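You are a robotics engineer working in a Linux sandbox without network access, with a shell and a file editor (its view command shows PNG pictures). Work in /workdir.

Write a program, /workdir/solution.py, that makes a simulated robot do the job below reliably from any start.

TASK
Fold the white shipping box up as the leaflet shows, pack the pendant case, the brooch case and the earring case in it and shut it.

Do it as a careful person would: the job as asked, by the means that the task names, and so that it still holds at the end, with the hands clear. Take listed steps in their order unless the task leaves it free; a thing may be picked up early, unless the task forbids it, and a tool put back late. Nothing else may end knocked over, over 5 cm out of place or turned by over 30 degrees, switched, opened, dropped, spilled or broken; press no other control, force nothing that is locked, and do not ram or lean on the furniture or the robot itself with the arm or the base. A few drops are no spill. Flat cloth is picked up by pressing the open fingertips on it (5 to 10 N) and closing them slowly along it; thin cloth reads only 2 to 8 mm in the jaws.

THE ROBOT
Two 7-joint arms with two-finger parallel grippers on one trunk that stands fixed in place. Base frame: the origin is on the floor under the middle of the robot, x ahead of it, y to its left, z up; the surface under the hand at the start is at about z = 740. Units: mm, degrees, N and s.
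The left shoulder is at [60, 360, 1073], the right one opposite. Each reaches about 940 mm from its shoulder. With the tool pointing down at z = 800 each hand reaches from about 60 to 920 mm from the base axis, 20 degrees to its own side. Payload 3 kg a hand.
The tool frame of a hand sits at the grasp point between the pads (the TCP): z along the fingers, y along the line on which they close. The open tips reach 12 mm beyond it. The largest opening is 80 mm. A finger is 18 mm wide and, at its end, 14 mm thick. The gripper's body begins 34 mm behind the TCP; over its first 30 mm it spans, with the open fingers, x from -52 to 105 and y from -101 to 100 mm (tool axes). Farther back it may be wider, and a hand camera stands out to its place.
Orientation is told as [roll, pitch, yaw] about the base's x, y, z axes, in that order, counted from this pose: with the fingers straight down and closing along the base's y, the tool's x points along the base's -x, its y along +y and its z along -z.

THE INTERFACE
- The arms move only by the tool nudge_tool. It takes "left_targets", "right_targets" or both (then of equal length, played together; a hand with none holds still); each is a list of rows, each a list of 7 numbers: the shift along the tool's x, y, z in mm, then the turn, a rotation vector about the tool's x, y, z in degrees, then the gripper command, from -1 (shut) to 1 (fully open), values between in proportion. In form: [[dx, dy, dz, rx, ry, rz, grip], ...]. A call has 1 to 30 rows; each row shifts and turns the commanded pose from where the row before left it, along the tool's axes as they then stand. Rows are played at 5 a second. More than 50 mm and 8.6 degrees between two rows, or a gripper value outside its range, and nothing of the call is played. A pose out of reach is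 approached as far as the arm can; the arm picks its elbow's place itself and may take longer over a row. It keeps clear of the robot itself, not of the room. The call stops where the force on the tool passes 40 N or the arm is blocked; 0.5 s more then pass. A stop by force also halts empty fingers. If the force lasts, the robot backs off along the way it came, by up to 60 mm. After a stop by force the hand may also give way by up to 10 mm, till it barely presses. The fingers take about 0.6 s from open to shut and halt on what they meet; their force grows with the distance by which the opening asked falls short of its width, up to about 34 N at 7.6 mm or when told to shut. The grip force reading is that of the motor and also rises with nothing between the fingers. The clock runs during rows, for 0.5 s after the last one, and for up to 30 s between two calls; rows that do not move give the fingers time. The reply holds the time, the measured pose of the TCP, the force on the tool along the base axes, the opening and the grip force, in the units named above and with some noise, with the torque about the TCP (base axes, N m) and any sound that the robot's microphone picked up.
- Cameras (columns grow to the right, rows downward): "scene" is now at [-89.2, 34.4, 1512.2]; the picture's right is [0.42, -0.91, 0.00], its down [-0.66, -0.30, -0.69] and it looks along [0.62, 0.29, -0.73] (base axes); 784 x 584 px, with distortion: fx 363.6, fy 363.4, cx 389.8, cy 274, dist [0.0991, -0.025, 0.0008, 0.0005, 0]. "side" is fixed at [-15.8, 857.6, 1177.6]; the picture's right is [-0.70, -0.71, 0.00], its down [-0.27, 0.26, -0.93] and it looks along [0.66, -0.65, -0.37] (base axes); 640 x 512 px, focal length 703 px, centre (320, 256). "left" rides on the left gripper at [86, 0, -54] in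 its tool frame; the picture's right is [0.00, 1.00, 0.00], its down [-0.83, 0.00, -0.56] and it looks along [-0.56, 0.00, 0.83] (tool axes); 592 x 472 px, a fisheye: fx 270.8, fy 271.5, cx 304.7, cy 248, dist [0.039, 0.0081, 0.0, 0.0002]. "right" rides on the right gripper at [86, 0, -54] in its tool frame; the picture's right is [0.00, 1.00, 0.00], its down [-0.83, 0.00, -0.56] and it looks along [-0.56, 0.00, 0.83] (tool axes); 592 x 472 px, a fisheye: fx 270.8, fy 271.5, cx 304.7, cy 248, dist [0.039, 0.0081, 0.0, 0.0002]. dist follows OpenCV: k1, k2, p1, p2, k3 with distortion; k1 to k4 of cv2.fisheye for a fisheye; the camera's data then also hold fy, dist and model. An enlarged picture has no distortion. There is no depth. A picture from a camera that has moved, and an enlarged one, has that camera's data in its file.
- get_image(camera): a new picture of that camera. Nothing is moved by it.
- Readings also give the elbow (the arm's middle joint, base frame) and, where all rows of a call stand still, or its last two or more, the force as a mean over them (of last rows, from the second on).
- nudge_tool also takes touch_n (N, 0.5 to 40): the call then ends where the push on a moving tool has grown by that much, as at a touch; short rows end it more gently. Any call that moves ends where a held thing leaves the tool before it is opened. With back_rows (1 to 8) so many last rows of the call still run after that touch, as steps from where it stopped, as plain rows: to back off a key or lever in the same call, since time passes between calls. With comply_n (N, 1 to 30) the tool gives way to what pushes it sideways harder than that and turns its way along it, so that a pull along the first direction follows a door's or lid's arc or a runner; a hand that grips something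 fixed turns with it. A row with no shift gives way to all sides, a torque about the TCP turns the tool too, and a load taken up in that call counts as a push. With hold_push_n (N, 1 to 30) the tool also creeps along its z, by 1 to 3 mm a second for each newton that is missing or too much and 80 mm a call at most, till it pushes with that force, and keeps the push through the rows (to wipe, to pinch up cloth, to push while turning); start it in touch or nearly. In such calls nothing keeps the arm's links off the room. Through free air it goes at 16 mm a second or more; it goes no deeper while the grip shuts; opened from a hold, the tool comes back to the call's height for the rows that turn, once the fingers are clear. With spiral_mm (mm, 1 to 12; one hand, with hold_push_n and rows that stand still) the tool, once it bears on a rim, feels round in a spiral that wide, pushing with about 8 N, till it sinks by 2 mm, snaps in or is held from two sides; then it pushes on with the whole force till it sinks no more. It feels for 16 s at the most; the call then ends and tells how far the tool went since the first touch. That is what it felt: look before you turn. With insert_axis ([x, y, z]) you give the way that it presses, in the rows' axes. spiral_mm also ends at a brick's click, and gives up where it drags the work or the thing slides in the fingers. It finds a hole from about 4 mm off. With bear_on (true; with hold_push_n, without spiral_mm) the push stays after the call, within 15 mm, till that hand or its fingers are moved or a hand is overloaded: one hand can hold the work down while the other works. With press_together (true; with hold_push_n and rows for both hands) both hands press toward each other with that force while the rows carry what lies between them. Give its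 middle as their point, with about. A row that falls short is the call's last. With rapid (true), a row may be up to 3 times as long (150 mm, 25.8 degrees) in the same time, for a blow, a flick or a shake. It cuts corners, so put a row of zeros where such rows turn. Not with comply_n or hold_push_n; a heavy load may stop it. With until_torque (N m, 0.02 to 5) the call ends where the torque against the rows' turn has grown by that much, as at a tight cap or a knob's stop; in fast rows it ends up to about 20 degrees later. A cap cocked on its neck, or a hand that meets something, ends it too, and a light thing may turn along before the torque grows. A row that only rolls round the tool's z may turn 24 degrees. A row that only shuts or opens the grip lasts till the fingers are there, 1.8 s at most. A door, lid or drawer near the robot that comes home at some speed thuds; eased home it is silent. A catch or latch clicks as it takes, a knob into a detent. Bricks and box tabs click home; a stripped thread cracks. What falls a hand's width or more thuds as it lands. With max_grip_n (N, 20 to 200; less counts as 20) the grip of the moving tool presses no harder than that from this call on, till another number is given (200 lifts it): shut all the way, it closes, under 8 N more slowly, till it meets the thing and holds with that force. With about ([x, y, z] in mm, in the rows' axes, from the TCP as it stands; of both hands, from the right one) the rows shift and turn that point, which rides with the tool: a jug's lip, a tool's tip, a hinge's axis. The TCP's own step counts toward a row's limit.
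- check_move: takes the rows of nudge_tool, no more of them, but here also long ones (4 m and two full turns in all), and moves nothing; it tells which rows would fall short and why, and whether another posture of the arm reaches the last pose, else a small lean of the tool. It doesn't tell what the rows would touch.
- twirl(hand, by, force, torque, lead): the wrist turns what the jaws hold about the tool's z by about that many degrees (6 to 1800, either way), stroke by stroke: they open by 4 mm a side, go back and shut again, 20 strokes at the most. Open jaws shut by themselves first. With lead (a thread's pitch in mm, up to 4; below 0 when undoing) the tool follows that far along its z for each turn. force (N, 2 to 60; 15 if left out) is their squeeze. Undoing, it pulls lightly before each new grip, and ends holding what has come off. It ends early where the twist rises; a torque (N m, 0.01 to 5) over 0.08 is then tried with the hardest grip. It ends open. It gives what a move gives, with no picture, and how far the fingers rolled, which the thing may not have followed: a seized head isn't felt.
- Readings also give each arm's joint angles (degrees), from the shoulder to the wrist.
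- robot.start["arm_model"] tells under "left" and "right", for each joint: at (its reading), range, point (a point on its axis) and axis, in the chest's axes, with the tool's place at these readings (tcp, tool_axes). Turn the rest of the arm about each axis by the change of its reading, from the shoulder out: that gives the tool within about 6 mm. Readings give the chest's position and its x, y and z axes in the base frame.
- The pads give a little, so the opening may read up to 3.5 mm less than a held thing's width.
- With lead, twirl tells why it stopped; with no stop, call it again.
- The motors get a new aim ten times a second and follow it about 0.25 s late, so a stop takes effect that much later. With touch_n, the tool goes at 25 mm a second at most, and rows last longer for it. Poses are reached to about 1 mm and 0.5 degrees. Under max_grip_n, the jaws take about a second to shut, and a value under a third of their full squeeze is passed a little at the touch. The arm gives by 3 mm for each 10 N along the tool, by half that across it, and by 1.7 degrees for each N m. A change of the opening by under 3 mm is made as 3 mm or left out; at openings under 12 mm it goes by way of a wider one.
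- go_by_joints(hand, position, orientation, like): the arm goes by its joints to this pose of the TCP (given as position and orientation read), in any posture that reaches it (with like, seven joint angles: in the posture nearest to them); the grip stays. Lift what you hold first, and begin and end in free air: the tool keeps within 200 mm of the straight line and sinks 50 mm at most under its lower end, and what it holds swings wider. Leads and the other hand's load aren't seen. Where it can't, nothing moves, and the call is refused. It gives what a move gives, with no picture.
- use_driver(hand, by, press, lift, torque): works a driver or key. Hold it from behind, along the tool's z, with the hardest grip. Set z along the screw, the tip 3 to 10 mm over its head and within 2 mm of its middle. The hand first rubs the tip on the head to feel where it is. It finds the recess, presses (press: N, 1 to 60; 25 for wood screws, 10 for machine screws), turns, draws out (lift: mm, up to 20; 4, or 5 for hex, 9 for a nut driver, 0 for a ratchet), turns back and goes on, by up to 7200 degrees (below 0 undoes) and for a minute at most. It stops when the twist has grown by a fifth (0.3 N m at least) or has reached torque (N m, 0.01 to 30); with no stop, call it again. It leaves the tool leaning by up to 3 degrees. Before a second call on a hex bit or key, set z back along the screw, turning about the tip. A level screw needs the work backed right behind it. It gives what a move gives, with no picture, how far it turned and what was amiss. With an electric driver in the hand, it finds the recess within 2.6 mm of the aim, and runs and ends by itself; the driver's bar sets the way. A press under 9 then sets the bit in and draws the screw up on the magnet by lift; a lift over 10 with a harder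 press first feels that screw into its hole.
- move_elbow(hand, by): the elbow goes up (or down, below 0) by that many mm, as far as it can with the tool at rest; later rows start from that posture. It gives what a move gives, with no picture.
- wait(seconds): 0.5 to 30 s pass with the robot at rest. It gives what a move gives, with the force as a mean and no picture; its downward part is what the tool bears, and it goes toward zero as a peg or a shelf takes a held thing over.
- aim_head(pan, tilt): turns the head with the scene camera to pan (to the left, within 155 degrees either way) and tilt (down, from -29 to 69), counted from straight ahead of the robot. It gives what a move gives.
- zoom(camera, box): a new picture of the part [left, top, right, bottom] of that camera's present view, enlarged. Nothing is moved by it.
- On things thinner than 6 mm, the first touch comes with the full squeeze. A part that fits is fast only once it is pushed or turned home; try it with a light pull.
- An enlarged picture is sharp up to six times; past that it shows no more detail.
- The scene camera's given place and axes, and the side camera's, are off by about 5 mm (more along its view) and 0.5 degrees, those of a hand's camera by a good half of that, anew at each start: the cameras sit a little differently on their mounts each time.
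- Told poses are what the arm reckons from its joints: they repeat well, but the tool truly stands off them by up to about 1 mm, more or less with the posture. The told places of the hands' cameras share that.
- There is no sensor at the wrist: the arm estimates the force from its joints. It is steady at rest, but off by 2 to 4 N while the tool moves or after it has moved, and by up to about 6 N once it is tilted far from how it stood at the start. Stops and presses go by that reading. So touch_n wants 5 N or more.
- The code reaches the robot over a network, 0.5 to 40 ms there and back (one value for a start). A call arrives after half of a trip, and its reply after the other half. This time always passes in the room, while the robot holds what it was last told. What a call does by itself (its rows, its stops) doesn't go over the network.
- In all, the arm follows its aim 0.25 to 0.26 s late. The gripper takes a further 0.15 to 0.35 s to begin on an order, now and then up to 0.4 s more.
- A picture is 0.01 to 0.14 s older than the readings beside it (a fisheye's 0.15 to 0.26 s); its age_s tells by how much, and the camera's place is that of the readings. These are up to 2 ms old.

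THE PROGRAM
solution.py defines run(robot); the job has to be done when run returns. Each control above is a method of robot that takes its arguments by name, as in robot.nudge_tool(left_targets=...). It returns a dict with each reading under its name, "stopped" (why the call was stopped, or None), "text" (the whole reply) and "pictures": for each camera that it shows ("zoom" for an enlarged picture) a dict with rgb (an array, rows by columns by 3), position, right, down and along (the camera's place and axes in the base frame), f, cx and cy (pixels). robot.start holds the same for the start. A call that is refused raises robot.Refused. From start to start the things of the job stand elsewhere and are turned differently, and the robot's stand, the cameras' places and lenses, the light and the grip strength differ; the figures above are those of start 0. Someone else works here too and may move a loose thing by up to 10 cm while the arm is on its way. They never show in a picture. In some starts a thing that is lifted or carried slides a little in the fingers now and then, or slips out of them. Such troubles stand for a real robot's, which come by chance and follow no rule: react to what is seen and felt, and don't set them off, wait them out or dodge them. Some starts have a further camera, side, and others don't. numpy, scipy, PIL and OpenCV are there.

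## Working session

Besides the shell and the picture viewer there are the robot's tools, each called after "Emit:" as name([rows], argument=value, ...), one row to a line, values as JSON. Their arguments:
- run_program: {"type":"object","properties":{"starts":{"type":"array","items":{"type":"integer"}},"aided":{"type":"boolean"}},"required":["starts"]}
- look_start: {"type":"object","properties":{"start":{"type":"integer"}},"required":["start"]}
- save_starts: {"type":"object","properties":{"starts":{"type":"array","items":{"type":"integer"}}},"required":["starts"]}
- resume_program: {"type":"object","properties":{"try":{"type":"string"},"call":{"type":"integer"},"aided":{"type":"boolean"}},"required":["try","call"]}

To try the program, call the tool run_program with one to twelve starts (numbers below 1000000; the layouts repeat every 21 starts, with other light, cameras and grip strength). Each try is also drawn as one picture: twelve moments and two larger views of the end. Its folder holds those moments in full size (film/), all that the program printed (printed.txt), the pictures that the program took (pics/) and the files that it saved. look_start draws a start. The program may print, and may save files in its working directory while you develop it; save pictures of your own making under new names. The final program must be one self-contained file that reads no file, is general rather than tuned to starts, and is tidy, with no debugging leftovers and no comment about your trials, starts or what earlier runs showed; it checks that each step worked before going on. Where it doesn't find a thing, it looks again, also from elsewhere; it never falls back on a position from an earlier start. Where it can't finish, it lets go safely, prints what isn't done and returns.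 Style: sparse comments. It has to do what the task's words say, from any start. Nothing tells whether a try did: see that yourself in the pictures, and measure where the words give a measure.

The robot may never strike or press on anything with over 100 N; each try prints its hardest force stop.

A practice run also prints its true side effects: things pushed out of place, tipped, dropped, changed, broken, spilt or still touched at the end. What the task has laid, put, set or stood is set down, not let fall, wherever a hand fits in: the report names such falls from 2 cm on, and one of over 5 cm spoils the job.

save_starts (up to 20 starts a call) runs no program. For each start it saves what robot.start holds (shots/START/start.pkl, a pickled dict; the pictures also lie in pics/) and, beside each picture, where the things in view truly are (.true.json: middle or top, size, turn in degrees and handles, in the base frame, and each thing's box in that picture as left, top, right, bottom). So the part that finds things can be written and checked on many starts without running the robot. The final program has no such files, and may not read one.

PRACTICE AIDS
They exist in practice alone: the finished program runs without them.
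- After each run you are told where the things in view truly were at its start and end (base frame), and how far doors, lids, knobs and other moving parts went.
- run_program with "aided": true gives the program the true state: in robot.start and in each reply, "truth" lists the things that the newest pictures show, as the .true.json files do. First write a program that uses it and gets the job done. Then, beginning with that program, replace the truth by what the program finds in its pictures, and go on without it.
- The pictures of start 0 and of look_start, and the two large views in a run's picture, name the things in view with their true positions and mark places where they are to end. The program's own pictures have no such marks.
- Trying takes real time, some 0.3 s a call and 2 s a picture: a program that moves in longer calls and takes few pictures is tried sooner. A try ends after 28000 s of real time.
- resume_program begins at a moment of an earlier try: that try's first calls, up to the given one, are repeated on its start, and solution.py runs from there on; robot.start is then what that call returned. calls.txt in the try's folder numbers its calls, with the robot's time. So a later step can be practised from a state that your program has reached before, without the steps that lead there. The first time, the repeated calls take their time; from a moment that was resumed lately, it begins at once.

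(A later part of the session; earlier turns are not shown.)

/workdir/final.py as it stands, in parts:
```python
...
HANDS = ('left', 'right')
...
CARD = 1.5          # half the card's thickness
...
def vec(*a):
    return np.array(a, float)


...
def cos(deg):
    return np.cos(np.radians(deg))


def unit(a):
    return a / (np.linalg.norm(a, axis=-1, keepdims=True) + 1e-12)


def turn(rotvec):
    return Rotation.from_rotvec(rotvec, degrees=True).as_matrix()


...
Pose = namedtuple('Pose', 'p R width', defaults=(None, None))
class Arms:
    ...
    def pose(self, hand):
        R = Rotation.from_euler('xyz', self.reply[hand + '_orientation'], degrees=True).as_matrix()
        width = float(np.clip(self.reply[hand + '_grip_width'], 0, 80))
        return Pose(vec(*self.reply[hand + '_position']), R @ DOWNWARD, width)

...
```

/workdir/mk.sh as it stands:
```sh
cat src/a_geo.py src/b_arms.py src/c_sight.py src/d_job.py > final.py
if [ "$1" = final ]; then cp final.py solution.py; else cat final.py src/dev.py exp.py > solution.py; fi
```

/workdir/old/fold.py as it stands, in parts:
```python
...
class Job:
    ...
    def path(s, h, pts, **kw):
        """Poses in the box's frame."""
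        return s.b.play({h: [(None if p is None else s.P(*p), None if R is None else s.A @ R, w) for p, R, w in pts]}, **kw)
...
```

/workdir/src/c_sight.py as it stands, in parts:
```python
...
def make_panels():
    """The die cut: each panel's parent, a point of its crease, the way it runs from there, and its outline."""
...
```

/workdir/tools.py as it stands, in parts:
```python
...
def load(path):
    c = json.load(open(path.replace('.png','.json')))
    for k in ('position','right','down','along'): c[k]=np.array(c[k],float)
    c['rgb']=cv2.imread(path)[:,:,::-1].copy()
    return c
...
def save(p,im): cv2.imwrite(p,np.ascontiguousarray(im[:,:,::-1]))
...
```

View /workdir/v/a.png

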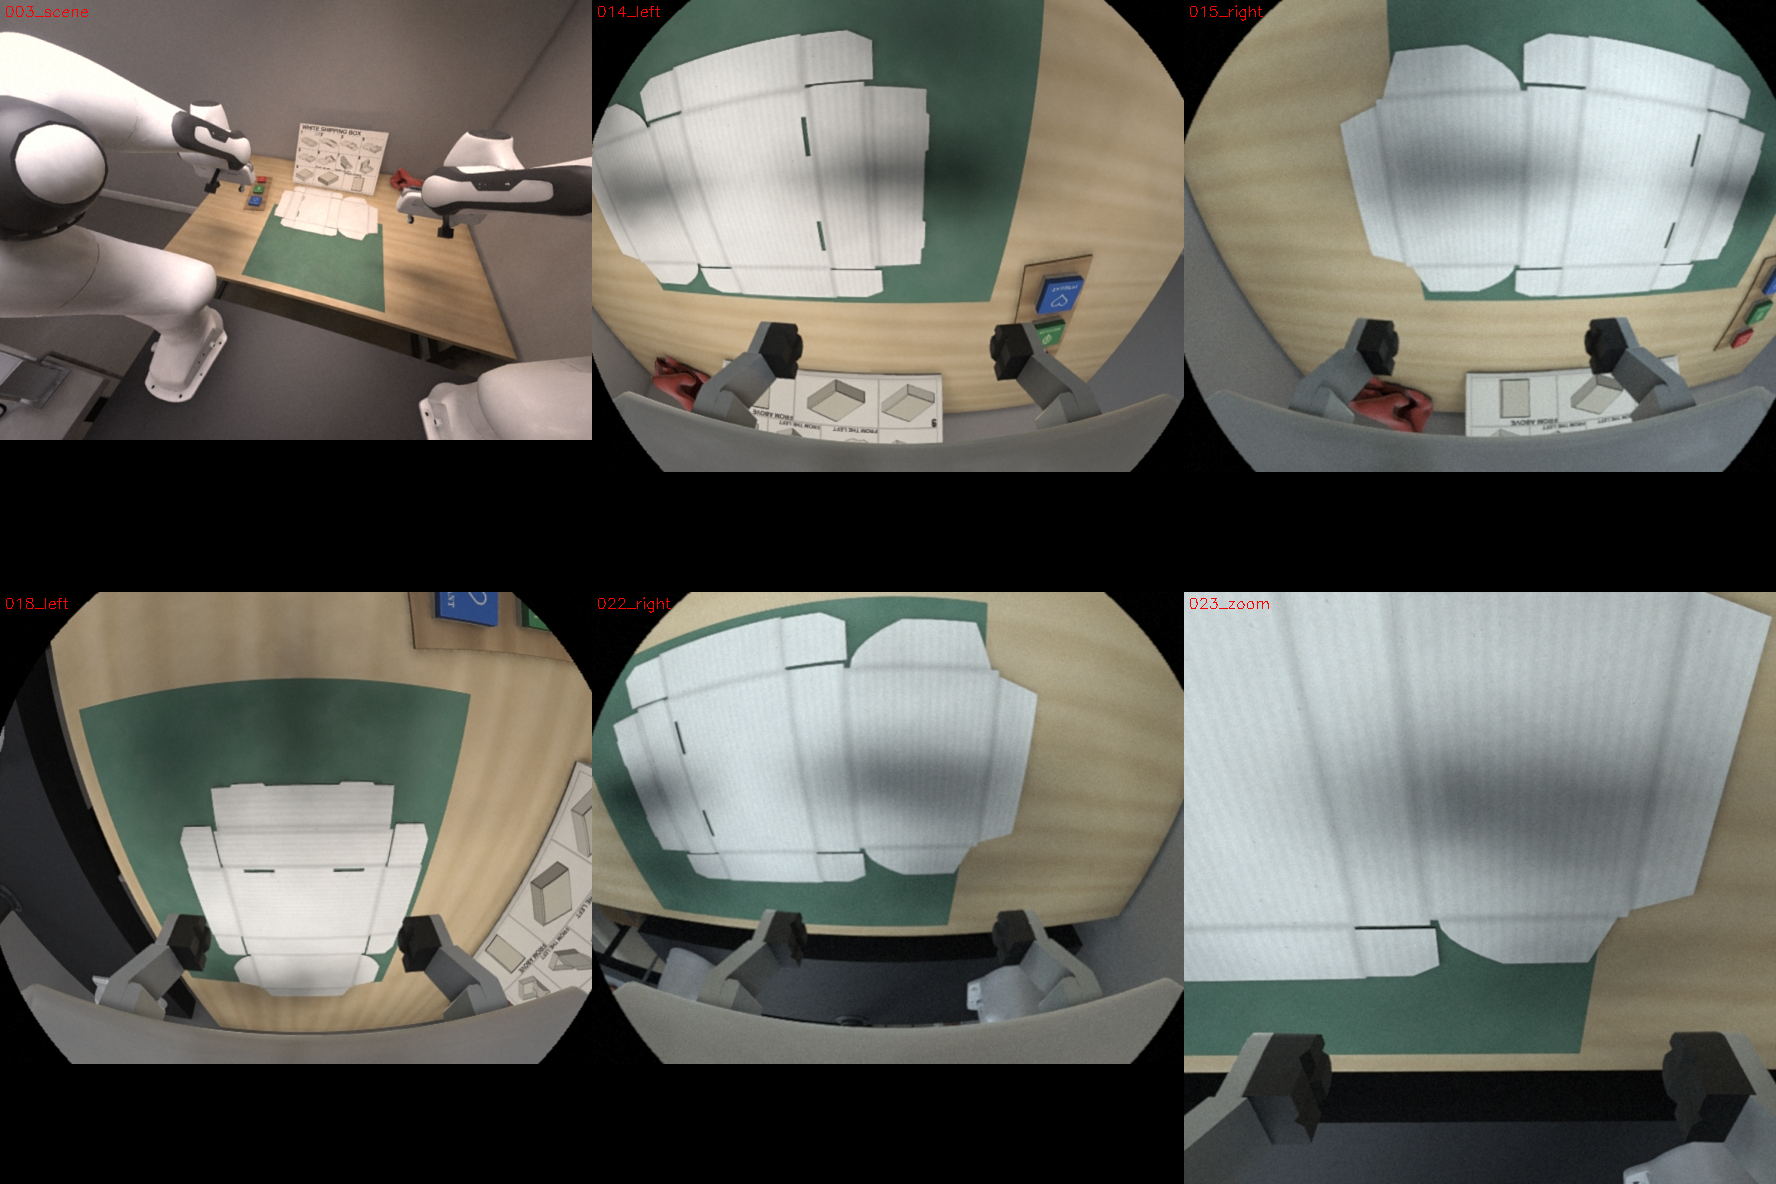

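```bash
cd /workdir; cat >> src/c_sight.py <<'EOF'

PANELS = make_panels()
NAMES = list(PANELS)


def family(name):
    """A panel with all that hangs on it."""
    return [name] + [n for child, p in PANELS.items() if p.parent == name for n in family(child)]


def make_marks(spacing=5.0):
    """Points on the cut edges and creases: panel, panel across the crease or -1, place, outward direction."""
    def off_segment(p, a, b):
        return np.linalg.norm(p - a - np.clip((p - a) @ (b - a) / ((b - a) @ (b - a)), 0, 1) * (b - a))

    marks = []
    for name, panel in PANELS.items():
        corners = np.array(panel.outline, float)
        creases = [np.array(p.outline, float)[[0, -1]] if abs(np.subtract(*p.outline[::len(p.outline) - 1]) @ p.out) < 1
                   else None for p in PANELS.values() if p.parent == name]
        for a, b in zip(corners, np.roll(corners, -1, 0)):
            out = unit(vec(b[1] - a[1], a[0] - b[0]))
            out *= np.sign(out @ (a - corners.mean(0)))
            crease = panel.parent and max(abs((c - panel.hinge) @ panel.out) for c in (a, b)) < 0.1
            n = int(np.linalg.norm(b - a) / spacing)
            for part in (np.arange(n) + 0.5) / max(n, 1):
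                p = a + (b - a) * part
                if all(off_segment(p, *c) > 2.6 for c in creases):
                    marks.append((NAMES.index(name), NAMES.index(panel.parent) if crease else -1, *p, CARD, *out, 0))
    marks = np.array(marks)
    return marks[:, 0].astype(int), marks[:, 1].astype(int), marks[:, 2:5], marks[:, 5:]


MARK_PANEL, MARK_ACROSS, MARK_PLACE, MARK_OUT = make_marks()


class Box:
    """Where the box lies, and how far each crease is folded."""

    def __init__(self, x, y, z, yaw, angles=None):
        self.place = vec(x, y, z, yaw)
        self.angles = dict(angles or dict.fromkeys(NAMES[1:], 0.0))

    def but(self, angles=(), shift=0):
        return Box(*(self.place + shift), {**self.angles, **dict(angles)})

    @property
    def axes(self):
        return turn([0, 0, self.place[3]])

    def to_base(self, p):
        return self.place[:3] + self.axes @ np.asarray(p, float)

    def to_box(self, p):
        return self.axes.T @ (p - self.place[:3])

    def frames(self):
        """Rotations and shifts that take each panel from the flat blank to the base frame."""
        axes = np.array([(p.out[1], -p.out[0], 0) for p in list(PANELS.values())[1:]], float)
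        folds = turn(axes * np.array([self.angles[n] for n in NAMES[1:]])[:, None])
        R, t = [self.axes], [self.place[:3]]
        for name, fold in zip(NAMES[1:], folds):
            k, hinge = NAMES.index(PANELS[name].parent), vec(*PANELS[name].hinge, CARD)
            R.append(R[k] @ fold)
            t.append(t[k] + R[k] @ (hinge - fold @ hinge))
        return np.array(R), np.array(t)


def hand_blocks(width, own):
    """Boxes round a hand's parts, in its tool frame."""
    y = width / 2
    blocks = [((-12, s * y - 2 - 16 * (s < 0), -8), (12, s * y + 2 + 16 * (s > 0), 14)) for s in (-1, 1)]
    blocks += [((-14, s * y - 2 - 28 * (s < 0), -36), (14, s * y + 2 + 28 * (s > 0), -4)) for s in (-1, 1)]
    blocks += [((-24, -104, -108), (24, 104, -32))]
    if not own:
        blocks += [((-56, -35, -110), (0, 35, -43)), ((0, -24, -110), (113, 24, -47)), ((-60, -60, -330), (60, 60, -105))]
    return np.array(blocks, float)


class View:
    """A picture with its camera, and the hands that hide parts of it."""

    def __init__(self, picture, camera='scene', hands=None, mount=np.zeros(6)):
        self.picture, self.camera, self.hands = picture, camera, hands or {}
        self.rgb = np.ascontiguousarray(picture['rgb'])
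        self.blue = cv2.GaussianBlur(self.rgb[..., 2].astype(np.float32), (0, 0), 0.7)
        self.set_mount(mount)

    def set_mount(self, mount):
        """Corrects the told pose by a shift and a turn in the camera's own axes."""
        axes = np.array([self.picture[k] for k in ('right', 'down', 'along')], float)
        self.origin = self.picture['position'] + mount[:3] @ axes
        self.axes = turn(mount[3:]) @ axes

    def project(self, points):
        c = self.picture
        x, y, z = np.moveaxis((points - self.origin) @ self.axes.T, -1, 0)
        k = c.get('dist')
        if c.get('model') == 'fisheye':
            r = np.hypot(x, y) + 1e-9
            t = np.arctan2(r, z)
            scale = t * np.polyval([*k[::-1], 1], t * t) / r
            a, b = x * scale, y * scale
        else:
            a, b = x / np.maximum(z, 1), y / np.maximum(z, 1)
            if k is not None:
                r2 = np.minimum(a * a + b * b, 3)
                scale = np.polyval([k[4], k[1], k[0], 1], r2)
                a, b = (a * scale + 2 * k[2] * a * b + k[3] * (r2 + 2 * a * a),
                        b * scale + 2 * k[3] * a * b + k[2] * (r2 + 2 * b * b))
        return np.stack([a * c['f'] + c['cx'], b * c.get('fy', c['f']) + c['cy']], -1)

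    def shows(self, points):
        """Which points are in the picture and not behind a hand."""
        pixels = self.project(points)
        size = self.blue.shape[::-1]
        seen = np.all((pixels > 6) & (pixels < np.subtract(size, 7)), -1)
        seen &= unit(points - self.origin) @ self.axes[2] > cos(61)
        for hand, (p, R, width) in self.hands.items():
            start, rays = (self.origin - p) @ R, (points - self.origin) @ R
            ends = (hand_blocks(width, hand == self.camera)[:, :, None] - start) / (rays + 1e-9)
            enter, leave = ends.min(1).max(-1), ends.max(1).min(-1)
            seen &= ~np.any((enter < leave) & (enter < 1) & (leave > 0), 0)
        return seen

    def sample(self, image, pixels):
        pixels = pixels.astype(np.float32)
        return cv2.remap(image, pixels[..., 0], pixels[..., 1], cv2.INTER_LINEAR, borderMode=cv2.BORDER_REPLICATE)

    def from_above(self, middle, half, z, grain):
        """The picture as a map of the plane at height z, with the base x and y of its pixels."""
        ticks = np.arange(-half, half, grain)
        xy = np.stack(np.meshgrid(middle[0] + ticks, middle[1] + ticks), -1)
        points = np.dstack([xy, np.full(xy.shape[:2], z)])
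        seen = self.shows(points.reshape(-1, 3)).reshape(xy.shape[:2])
        return self.sample(self.rgb, self.project(points)) * seen[..., None].astype(np.uint8), xy


def mark_points(frames, origin, marks):
    """Where marks lie on the outline seen from origin, their way out of it, and which of them make an edge."""
    R, t = frames
    own, across = MARK_PANEL[marks], MARK_ACROSS[marks]
    middle = np.einsum('nij,nj->ni', R[own], MARK_PLACE[marks]) + t[own]
    out, normal = np.einsum('nij,nj->ni', R[own], MARK_OUT[marks]), R[own][:, :, 2]
    ray = unit(origin - middle)
    facing = np.sum(normal * ray, 1, keepdims=True)
    aside = unit(np.cross(np.cross(out, normal), ray))
    aside *= np.sign(np.sum(aside * out, 1, keepdims=True))
    crease = across >= 0
    beyond = np.sum(np.einsum('nij,nj->ni', R[across], MARK_OUT[marks]) * aside, 1)
    edge = np.where(crease, beyond < -0.05, np.abs(facing[:, 0]) > 0.1)
    return middle + CARD * np.where(crease[:, None], aside, normal * np.sign(facing)), aside, edge


def behind_card(frames, origin, points):
    hidden = np.zeros(len(points), bool)
    for R, t, panel in zip(*frames, PANELS.values()):
        start, rays = (origin - t) @ R, (points - origin) @ R
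        part = (CARD - start[2]) / (rays[:, 2] + 1e-9)
        hit = start[:2] + part[:, None] * rays[:, :2]
        corners = np.array(panel.outline, float)
        sides, to_hit = np.roll(corners, -1, 0) - corners, hit[:, None] - corners
        left = sides[:, 0] * to_hit[..., 1] - sides[:, 1] * to_hit[..., 0] > 0
        hidden |= (left.all(1) | ~left.any(1)) & (part > 0) & (part < 0.995)
    return hidden


def visible_marks(view, frames, parts):
    """The marks of these panels that the view shows, their pixels and their outward directions in the picture."""
    marks = np.flatnonzero(np.isin(MARK_PANEL, [NAMES.index(n) for n in parts]))
    points, aside, edge = mark_points(frames, view.origin, marks)
    seen = edge & view.shows(points) & ~behind_card(frames, view.origin, points)
    marks, points, aside = marks[seen], points[seen], aside[seen]
    pixels = view.project(points)
    along = unit(view.project(points + np.cross(aside, unit(points - view.origin))) - pixels)
    R = frames[0][MARK_PANEL[marks]]
    along = unit(view.project(points + np.cross(np.einsum('nij,nj->ni', R, MARK_OUT[marks]), R[:, :, 2])) - pixels)
    normals = along[:, ::-1] * [1, -1]
    return marks, pixels, normals * np.sign(np.sum(normals * (view.project(points + aside) - pixels), 1, keepdims=True))


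def find_edges(view, pixels, normals, reach):
    """The offset and strength of the nearest clear step from bright to dark along each normal."""
    if not len(pixels):
        return np.zeros(0), np.zeros(0)
    offsets = np.arange(-reach - 1, reach + 1.1, 0.5)
    line = view.sample(view.blue, pixels[:, None] + offsets[:, None] * normals[:, None])
    step = (line[:, :-4] - line[:, 4:]) / (line.max(1, keepdims=True) + 20)
    offsets = offsets[2:-2]
    peak = (step[:, 1:-1] >= step[:, :-2]) & (step[:, 1:-1] > step[:, 2:])
    merit = peak * np.clip(step[:, 1:-1], 0, 0.3) * (1 - 0.5 * (offsets[1:-1] / reach) ** 2)
    k, rows = merit.argmax(1) + 1, np.arange(len(pixels))
    before, top, after = step[rows, k - 1], step[rows, k], step[rows, k + 1]
    fine = np.clip((after - before) / (2 * np.maximum(2 * top - before - after, 1e-6)), -0.5, 0.5)
    return offsets[k] + fine / 2, np.where(merit.max(1) > 0, np.clip((top - 0.03) / 0.12, 0, 1), 0)


def support(views, box, parts=NAMES, reach=2.0):
    """How many of these panels' marks lie on an edge in the views, and how many are in view."""
    frames, found, shown = box.frames(), 0, 0
    for view in views:
        marks, pixels, normals = visible_marks(view, frames, parts)
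        offset, strength = find_edges(view, pixels, normals, reach)
        found += np.sum(strength * (1 - 0.5 * (offset / reach) ** 2))
        shown += len(marks)
    return found, shown


def best_of(views, boxes, parts=NAMES, reach=2.5):
    def merit(box):
        found, shown = support(views, box, parts, reach)
        return found - 0.35 * shown
    return max(boxes, key=merit)


def refine(views, box, creases=(), parts=NAMES, reaches=(8, 5, 3, 2.5), mounts=None, move=True):
    """Fits the box's place, these creases and, if given, the cameras' mounts to the edges in the views."""
    creases, cameras = list(creases), list(mounts or ())
    spread = np.r_[np.multiply((20, 20, 0.01, 5), 1 if move else 1e-3), [4] * len(creases), [4, 4, 4, 0.6, 0.6, 0.6] * len(cameras)]

    def model(x):
        for view in views:
            if view.camera in cameras:
                view.set_mount(x[4 + len(creases):].reshape(-1, 6)[cameras.index(view.camera)])
        return box.but({n: box.angles[n] + a for n, a in zip(creases, x[4:])}, x[:4])

    x = np.zeros(len(spread))
    for reach in reaches:
        frames, matches = model(x).frames(), []
        for view in views:
            marks, pixels, normals = visible_marks(view, frames, parts)
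            offset, strength = find_edges(view, pixels, normals, reach)
            matches.append((marks, normals, np.sum(pixels * normals, 1) + offset, strength))

        def misses(x):
            frames = model(x).frames()
            return np.concatenate([np.sum(view.project(mark_points(frames, view.origin, marks)[0]) * normals, 1) - goal
                                   for view, (marks, normals, goal, _) in zip(views, matches)])

        miss = misses(x)
        slopes = np.stack([(misses(x + d) - miss) / 0.01 for d in 0.01 * np.eye(len(x))], 1)
        strength, change = np.concatenate([m[3] for m in matches]), np.zeros(len(x))
        for _ in range(10):
            weight = strength / (1 + ((miss + slopes @ change) / (reach / 3.5)) ** 2)
            weighted = slopes.T * weight
            change = -np.linalg.solve(weighted @ slopes + np.diag(spread ** -2.0), weighted @ miss + x / spread ** 2)
        x = x + change
    for k, camera in enumerate(cameras):
        mounts[camera] = x[4 + len(creases):].reshape(-1, 6)[k]
    return model(x)
EOF
python3 - <<'EOF'
s=open('/workdir/src/c_sight.py').read()
s=s.replace("""        creases = [np.array(p.outline, float)[[0, -1]] if abs(np.subtract(*p.outline[::len(p.outline) - 1]) @ p.out) < 1
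                   else None for p in PANELS.values() if p.parent == name]
""","""        creases = [np.array(p.outline, float)[[0, -1]] for p in PANELS.values() if p.parent == name]
""").replace("""    along = unit(view.project(points + np.cross(aside, unit(points - view.origin))) - pixels)
""","")
open('/workdir/src/c_sight.py','w').write(s)
EOF
cat > vt.py <<'EOF'
import sys, time, json, glob, importlib, numpy as np, cv2
import tools
from final import *
import final as F
np.set_printoptions(precision=2, suppress=True, linewidth=170)
CAM_R = np.array([[0,1,0],[-0.8288,0,-0.5595],[-0.5595,0,0.8288]])
def tool_of(c, w=80):
    A = np.array([c['right'], c['down'], c['along']]); R = A.T @ CAM_R
    return Pose(c['position'] - R @ vec(86,0,-54), R, w)
def load_view(path, w=80, other=None):
    c = tools.load(path); cam = path.split('_')[-1][:-4]
    if c.get('dist') is not None: c['dist'] = np.array(c['dist'])
    hands = {cam: tool_of(c, w)} if cam in HANDS else {}
    if other: hands.update(other)
    return View(c, cam, hands)
def draw(view, box, scale=2, parts=NAMES, crop=True):
    im = cv2.resize(view.rgb, None, fx=scale, fy=scale, interpolation=cv2.INTER_CUBIC)
    m, px, n = visible_marks(view, box.frames(), parts); o, s = find_edges(view, px, n, 2.5)
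    for p, k, oo in zip(px, s, o):
        cv2.circle(im, tuple(int(round(a*16)) for a in (p+0.5)*scale-0.5), 20, (0,255,0) if k > .5 and abs(oo) < 1 else (255,200,0) if k > .5 else (255,0,0), -1, cv2.LINE_AA, 4)
    if crop and len(px):
        a = np.maximum(0, (px.min(0)-15)*scale).astype(int); b = ((px.max(0)+15)*scale).astype(int); im = im[a[1]:b[1], a[0]:b[0]]
    return im
def sheet(ims, cols=2, out='v/a.png'):
    H = max(i.shape[0] for i in ims); W = max(i.shape[1] for i in ims); M = np.zeros(((len(ims)+cols-1)//cols*H, cols*W, 3), np.uint8)
    for k, im in enumerate(ims): M[k//cols*H:k//cols*H+im.shape[0], k%cols*W:k%cols*W+im.shape[1]] = im
    tools.save(out, M)
EOF
sh mk.sh; cat > t1.py <<'EOF'
from vt import *
acc = {}
for st, tr in ((2,(502,45,0.5)),(6,(500,44,1)),(19,(503,45,-0.3))):
    vs = [load_view(f'runs/056_start{st}/pics/{n}.png') for n in ('014_left','015_right','018_left','019_right','021_left','022_right')]
    t = time.time(); mounts = dict.fromkeys(HANDS)
    b = refine(vs, Box(503, 42, 740.6, 0), mounts=mounts, reaches=(10,7,5,3,2.5,2))
    print(st, b.place, tr, mounts, np.round(support(vs, b)), round(time.time()-t,1))
    for v in vs: print('   ', v.camera, refine([v], b).place - b.place)
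    fr = b.frames()
    for v in vs:
        m, px, n = visible_marks(v, fr, NAMES); o, s = find_edges(v, px, n, 4)
        P = mark_points(fr, v.origin, m)[0]; out = np.einsum('nij,nj->ni', fr[0][MARK_PANEL[m]], MARK_OUT[m])
        k = np.sum((v.project(P+out)-px)*n, 1)
        for mm, oo, ss, kk in zip(m, o, s, k):
            if ss > .6 and kk > .7: acc.setdefault(mm, []).append(oo/kk)
    if st == 6: sheet([draw(vs[0], b, 3), draw(vs[1], b, 3)], 2)
import itertools
key = lambda m: (NAMES[MARK_PANEL[m]], tuple(np.round(MARK_OUT[m][:2], 2)))
for k, g in itertools.groupby(sorted(acc), key):
    g = list(g)
    if k[0].startswith('far') or k[1][0] < -0.5 and not k[0].startswith('near'): print(k[0], np.array(k[1]), round(float(np.median([np.median(acc[m]) for m in g])), 1)); continue
    print(k[0], np.array(k[1]), MARK_PLACE[g[0]][:2], ' '.join(f'{np.median(acc[m]):.1f}' for m in g[::max(1, len(g)//12)]))
EOF
python3 t1.py
```

```text
2 [502.72  43.85 740.6    0.17] (502, 45, 0.5) {'left': array([ 1.07,  2.39, -6.76, -0.17, -0.06, -0.33]), 'right': array([ 2.12,  0.02,  4.25, -0.24,  0.06,  0.18])} [1536. 1917.] 0.4
    left [ 0.08  0.75  0.   -0.05]
    right [ 0.01 -0.23  0.   -0.02]
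    left [-0.11  0.86  0.   -0.02]
    right [ 0.05 -0.16  0.   -0.  ]
    left [-0.06  1.26  0.    0.09]
    right [-0.17 -0.26 -0.   -0.  ]
6 [500.46  42.42 740.6    0.73] (500, 44, 1) {'left': array([ 1.12, -0.19, -1.51,  0.08,  0.13,  0.09]), 'right': array([-0.73,  0.6 , -2.67,  0.33, -0.1 , -0.2 ])} [1600. 1962.] 0.4
    left [ 0.05  0.6   0.   -0.01]
    right [ 0.04 -0.27  0.    0.  ]
    left [ 0.04  0.45  0.   -0.06]
    right [ 0.01 -0.16  0.   -0.01]
    left [-0.09  0.52  0.    0.05]
    right [-0.05 -0.29 -0.    0.01]
19 [502.22  43.81 740.6   -0.16] (503, 45, -0.3) {'left': array([-0.7 , -2.39, -2.88, -0.43,  0.28,  0.14]), 'right': array([ 1.06,  0.16, -0.4 , -0.01, -0.11,  0.3 ])} [1616. 1961.] 0.4
    left [-0.03  0.15 -0.   -0.03]
    right [-0.16  0.09 -0.    0.05]
    left [ 0.06  0.02  0.   -0.05]
    right [ 0.35 -0.16  0.   -0.05]
    left [-0.01  0.23  0.    0.06]
    right [-0.16 -0.5   0.    0.02]
front [1. 0.] [96.5  74.67] 0.1 0.8 1.0 1.1 1.1 0.8 0.8 1.0 1.1
front [-1.  0.] 1.0
rim [1. 0.] [ 92. 123.] 1.7
rim [-1.  0.] 1.9
inner [1.   0.06] [ 90.83 128.61] 2.8 2.9 2.8 2.9 2.9 3.0 3.0 2.9 3.1
inner [0. 1.] [ 85.49 173.  ] 0.6 0.7 3.6 3.5 3.6 0.9 0.5 0.6 0.8 0.6 0.8 0.5 0.8 3.4 3.4 3.3 0.7 0.6
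inner [-1.    0.06] 3.0
back [ 1. -0.] [ 96.5  -74.67] -0.0 -0.0 0.0 0.0 0.0 -0.0 -0.0 -0.1 0.0
back [-1. -0.] -0.2
lid [ 1. -0.] [  92.   -250.44] 0.3
lid [-1. -0.] 0.4
flap [ 1. -0.] [  87.  -255.6] -0.9 -2.4
flap [ 0.71 -0.71] [  77. -289.] -1.0
flap [-0. -1.] [  72.5 -291. ] 0.3 0.2 0.2 0.2 0.3 0.3 0.1 0.3 0.2 0.3 0.2 0.3 0.4 0.2 0.4
flap [-0.71 -0.71] -1.0
flap [-1. -0.] -2.6
near side [-1. -0.] [-145.   -62.5] -0.5 -0.4 -0.4 -0.5 -0.3 -0.2 -0.4 -0.2 -0.4 -0.4 -0.3 -0.4 -0.4
near wing [-0.14  0.99] [ -95.5 -123.5] -2.1
near wing [-0.53  0.85] [-103.  -126.5] -1.9
near wing [-0.75  0.66] [-109.   -131.25] -1.4 -1.2
near wing [-0.85  0.52] [-116.33 -140.17] -0.7 -0.6 -0.4
near wing [-0.89  0.45] [-124.33 -153.67] -0.1 -0.2 -0.1
near wing [-1.  0.] [-131.   -169.54] 0.8 0.9 1.0 0.8 0.9 1.0 0.9 0.9 1.1 0.9 0.9 0.9
near wing [-0.36 -0.93] [-128.56 -228.94] 1.6 1.8 1.7 1.8 1.8 1.8 2.1 2.0
near front ear [1. 0.] [-100.    70.5] -0.2 -0.2 -0.3 -0.3 -0.4 -0.6 -0.6 -0.6 -0.6 -0.4 -0.2
near front ear [-0.88  0.48] [-133.38  120.5 ] 3.3 3.0 2.9 1.4
near front ear [-1.  0.] [-143.   100.5] -0.3 -0.2 -0.2 -0.3 -0.4 -0.3 0.5
near back ear [ 1. -0.] [-100.   -70.5] 0.3 0.3 0.2 0.3 0.2 0.1 0.2 0.1 0.3 0.2 0.4
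near back ear [-0. -1.] [-102.67 -123.  ] -0.1 -0.1 -0.1 -0.1 -0.2 -0.2
near back ear [-0.88 -0.48] [-133.38 -120.5 ] 0.4 0.1 -0.1 -0.3
near back ear [-1. -0.] [-143.  -100.5] -0.4 -0.4 -0.4 -0.5 -0.2 -0.5 -0.4
far side [1. 0.] -0.5
far wing [0.14 0.99] -2.2
far wing [0.53 0.85] -1.8
far wing [0.75 0.66] -1.5
far wing [0.85 0.52] -0.6
far wing [0.89 0.45] -0.1
far wing [ 1. -0.] 0.9
far wing [ 0.36 -0.93] 1.9
far front ear [-1. -0.] -0.2
far front ear [0.88 0.48] 3.0
far front ear [ 1. -0.] -0.2
far back ear [-1.  0.] 0.0
far back ear [ 0. -1.] -0.2
far back ear [ 0.88 -0.48] -0.0
far back ear [1. 0.] -0.3
```

View /workdir/v/a.png

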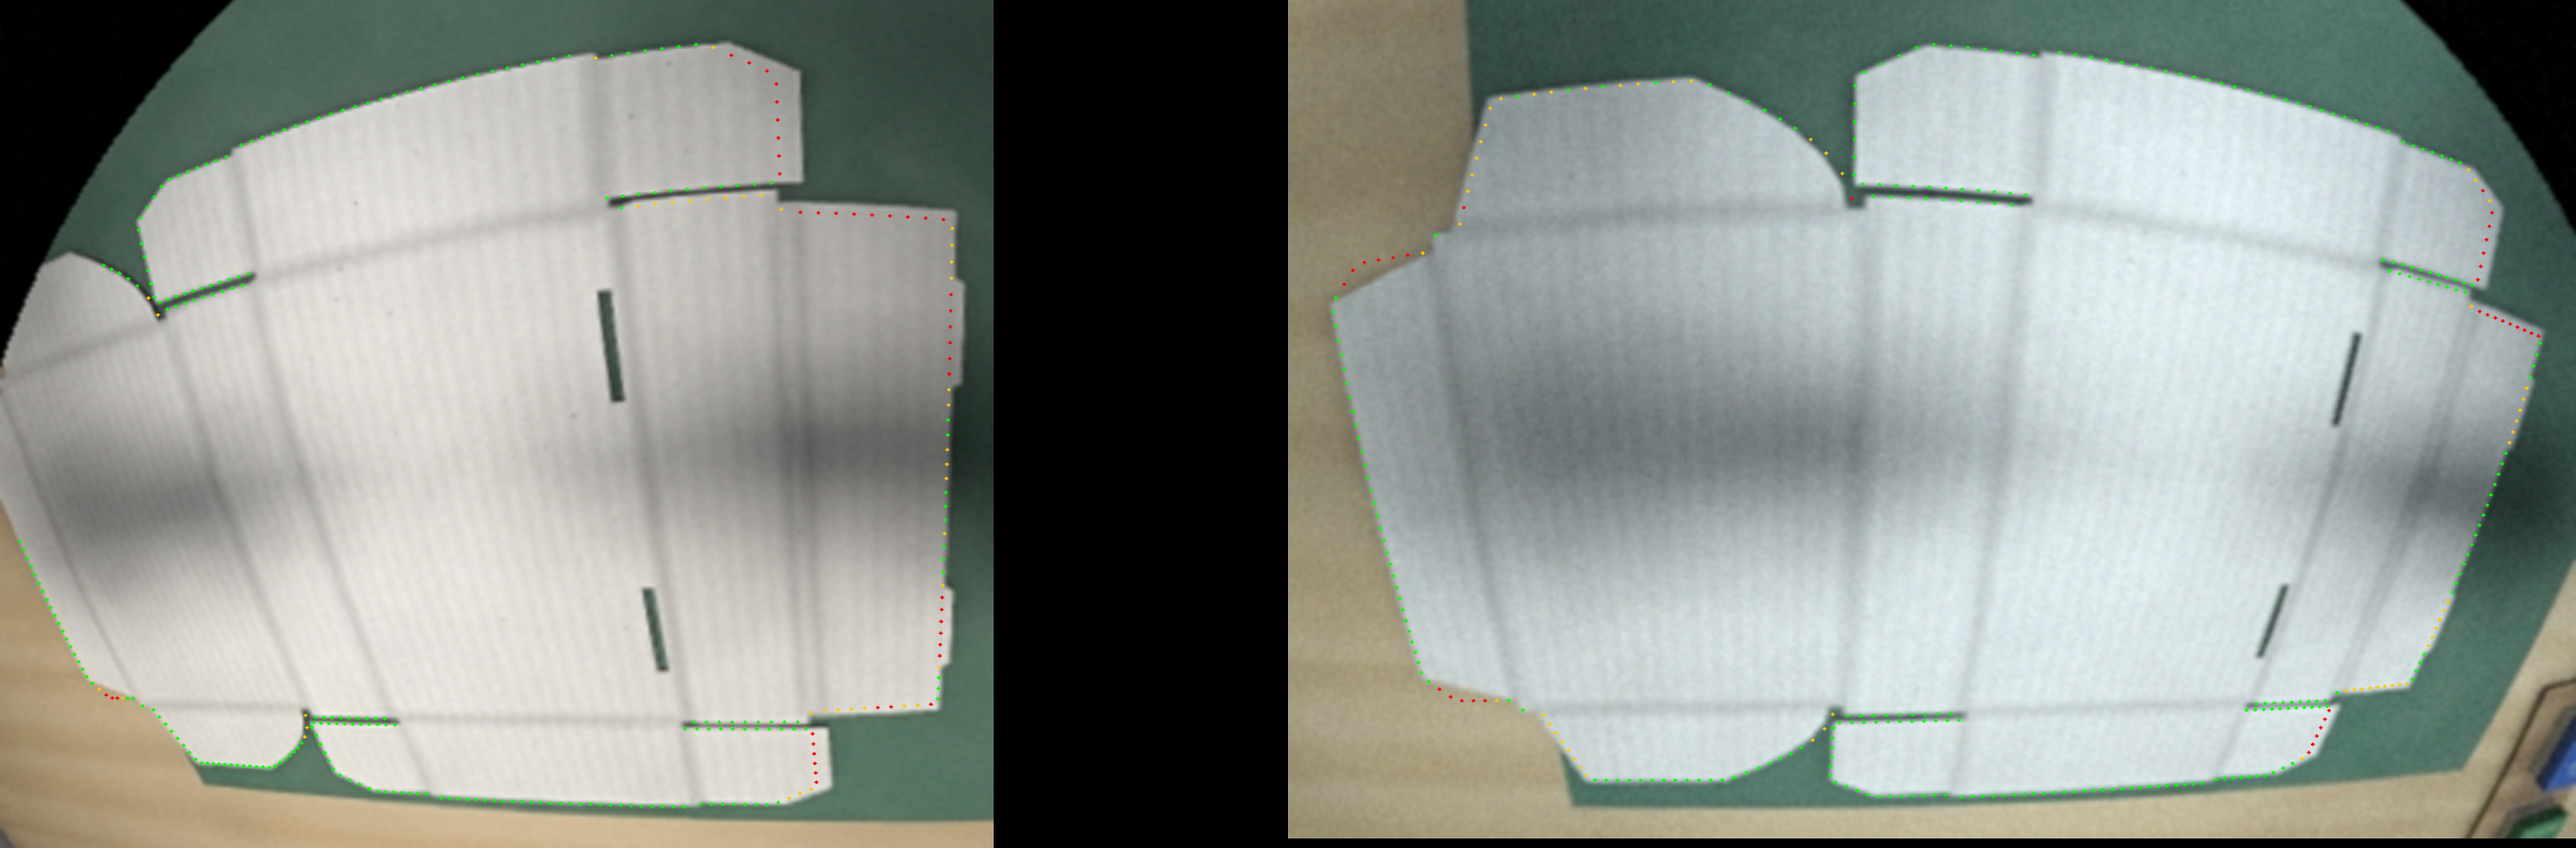

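```bash
cd /workdir && ls && cat mk.sh && cat src/a_geo.py && cat src/b_arms.py
```

```text
__pycache__
ed.py
exp.py
final.py
mk.sh
old
pics
runs
shots
solution.py
src
start0
t1.py
tools.py
v
vt.py
zs.sh
cat src/a_geo.py src/b_arms.py src/c_sight.py src/d_job.py > final.py
if [ "$1" = final ]; then cp final.py solution.py; else cat final.py src/dev.py exp.py > solution.py; fi
"""Folds the shipping box, packs the three cases and shuts the lid.

Places on the box are (u, v, z) in mm from the middle of its base: v toward the front wall,
u away from the robot. A hand's attitude is a yaw, then a lean about u (positive: hand toward -v).
"""
import re
from collections import namedtuple

import cv2
import numpy as np
from scipy.spatial.transform import Rotation

HANDS = ('left', 'right')
TIP = 12.0          # fingertips beyond the TCP
FINGER = 13.5       # thickness of a fingertip
STIFFNESS = 2.7     # N for each mm that the arm gives
CARD = 1.5          # half the card's thickness
TABLE = 740.0


class Trouble(Exception):
    """A move or a step went wrong and may be tried again."""


class Unfinished(Exception):
    """The job cannot go on."""


def vec(*a):
    return np.array(a, float)


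def sin(deg):
    return np.sin(np.radians(deg))


def cos(deg):
    return np.cos(np.radians(deg))


def unit(a):
    return a / (np.linalg.norm(a, axis=-1, keepdims=True) + 1e-12)


def turn(rotvec):
    return Rotation.from_rotvec(rotvec, degrees=True).as_matrix()


def turn_of(R):
    return Rotation.from_matrix(R).as_rotvec(degrees=True)


def wrap(deg, period=360):
    return (deg + period / 2) % period - period / 2


UP = vec(0, 0, 1)
DOWNWARD = np.diag([-1.0, 1.0, -1.0])


def attitude(yaw, lean=0):
    return turn([lean, 0, 0]) @ turn([0, 0, yaw]) @ DOWNWARD


Pose = namedtuple('Pose', 'p R width', defaults=(None, None))


class Arms:
    """Absolute poses in the base frame on top of the robot's relative rows."""

    def __init__(self, robot):
        self.robot = robot
        self.reply = robot.start
        self.aim = {h: self.pose(h) for h in HANDS}
        self.readings = dict.fromkeys(HANDS, 0)
        self.pressing = {}

    def pose(self, hand):
        R = Rotation.from_euler('xyz', self.reply[hand + '_orientation'], degrees=True).as_matrix()
        width = float(np.clip(self.reply[hand + '_grip_width'], 0, 80))
        return Pose(vec(*self.reply[hand + '_position']), R @ DOWNWARD, width)

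    def force(self, hand):
        return vec(*self.reply[hand + '_contact_force'])

    def wait(self, seconds):
        self.reply = self.robot.wait(seconds=seconds)

    def tuck_elbow(self, hand):
        outward = self.reply[hand + '_elbow'][1] * (1 if hand == 'left' else -1)
        if outward > 375:
            try:
                self.reply = self.robot.move_elbow(hand=hand, by=120)
            except self.robot.Refused:
                pass

    def _rows(self, paths, step, angle):
        """The rows through each hand's poses, and the pose after each row."""
        rows, poses = {h: [] for h in paths}, {h: [] for h in paths}
        now = {h: self.aim[h] for h in paths}
        for goals in zip(*paths.values()):
            goal = {h: Pose(*(a if b is None else b for a, b in zip(now[h], g))) for h, g in zip(paths, goals)}
            swing = {h: turn_of(now[h].R.T @ goal[h].R) for h in paths}
            length = max(max(np.linalg.norm(goal[h].p - now[h].p) / step, np.linalg.norm(swing[h]) / angle)
                         for h in paths)
            n = max(1, int(np.ceil(length - 1e-6)))
            for h in paths:
                first = now[h]
                for part in np.arange(1, n + 1) / n:
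                    p, R, _ = now[h]
                    shift = np.round(R.T @ (first.p + (goal[h].p - first.p) * part - p), 1)
                    twist = np.round(turn_of(R.T @ first.R @ turn(swing[h] * part)), 1)
                    width = first.width + (goal[h].width - first.width) * part
                    now[h] = Pose(p + R @ shift, R @ turn(twist), width)
                    rows[h].append([float(x) for x in (*shift, *twist, np.clip(width / 40 - 1, -1, 1))])
                    poses[h].append(now[h])
        return rows, poses

    def _trim(self, hand):
        """In free air the reading tells where the aim stands."""
        self.readings[hand] += 1
        gain = max(1 / self.readings[hand], 0.35)
        aim, real = self.aim[hand], self.pose(hand)
        self.aim[hand] = Pose(aim.p + gain * (real.p - aim.p), aim.R @ turn(gain * turn_of(aim.R.T @ real.R)), aim.width)

    def _take_stop(self):
        """A stop sets both aims to the measured poses, so a holding hand has to press anew."""
        for hand in HANDS:
            self.aim[hand] = self.pose(hand)._replace(width=self.aim[hand].width)
            self.readings[hand] = 0
        for hand, pose in list(self.pressing.items()):
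            self.play({hand: [pose]}, step=2.5)
            self.pressing[hand] = pose

    def play(self, paths, step=30, angle=6, settle=0, free=False, carrying=False, resumes=6, **options):
        """Moves through poses (None keeps a value). Tells whether a touch that was asked for ended the move."""
        for hand in paths:
            self.pressing.pop(hand, None)
        rows, poses = self._rows(paths, step, angle)
        for h in paths:
            rows[h] += [[0.0] * 6 + rows[h][-1][6:]] * settle
            poses[h] += poses[h][-1:] * settle
        count = len(rows[h])
        for first in range(0, count, 30):
            self.reply = self.robot.nudge_tool(**{h + '_targets': rows[h][first:first + 30] for h in paths}, **options)
            why = self.reply['stopped']
            row = re.search(r'row (\d+)', why or '')
            last = min(first + (int(row.group(1)) if row else 1 if why else 30), count) - 1
            for h in paths:
                self.aim[h] = poses[h][last]
            if why:
                self._take_stop()
                # card that passes between shut fingers is reported as a lost grip
                if 'left the tool' in why and resumes and not carrying:
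                    rest = {h: poses[h][last:] for h in paths}
                    return self.play(rest, min(step * 1.1, 48), min(angle * 1.1, 8.3), 0, free, False, resumes - 1, **options)
                if 'touch_n' in options and 'touch' in why:
                    return True
                raise Trouble(why)
            if 'out of reach' in self.reply['text']:
                self._take_stop()
                raise Trouble('a pose is out of reach')
        if free:
            for hand in paths:
                self._trim(hand)
        return False
```

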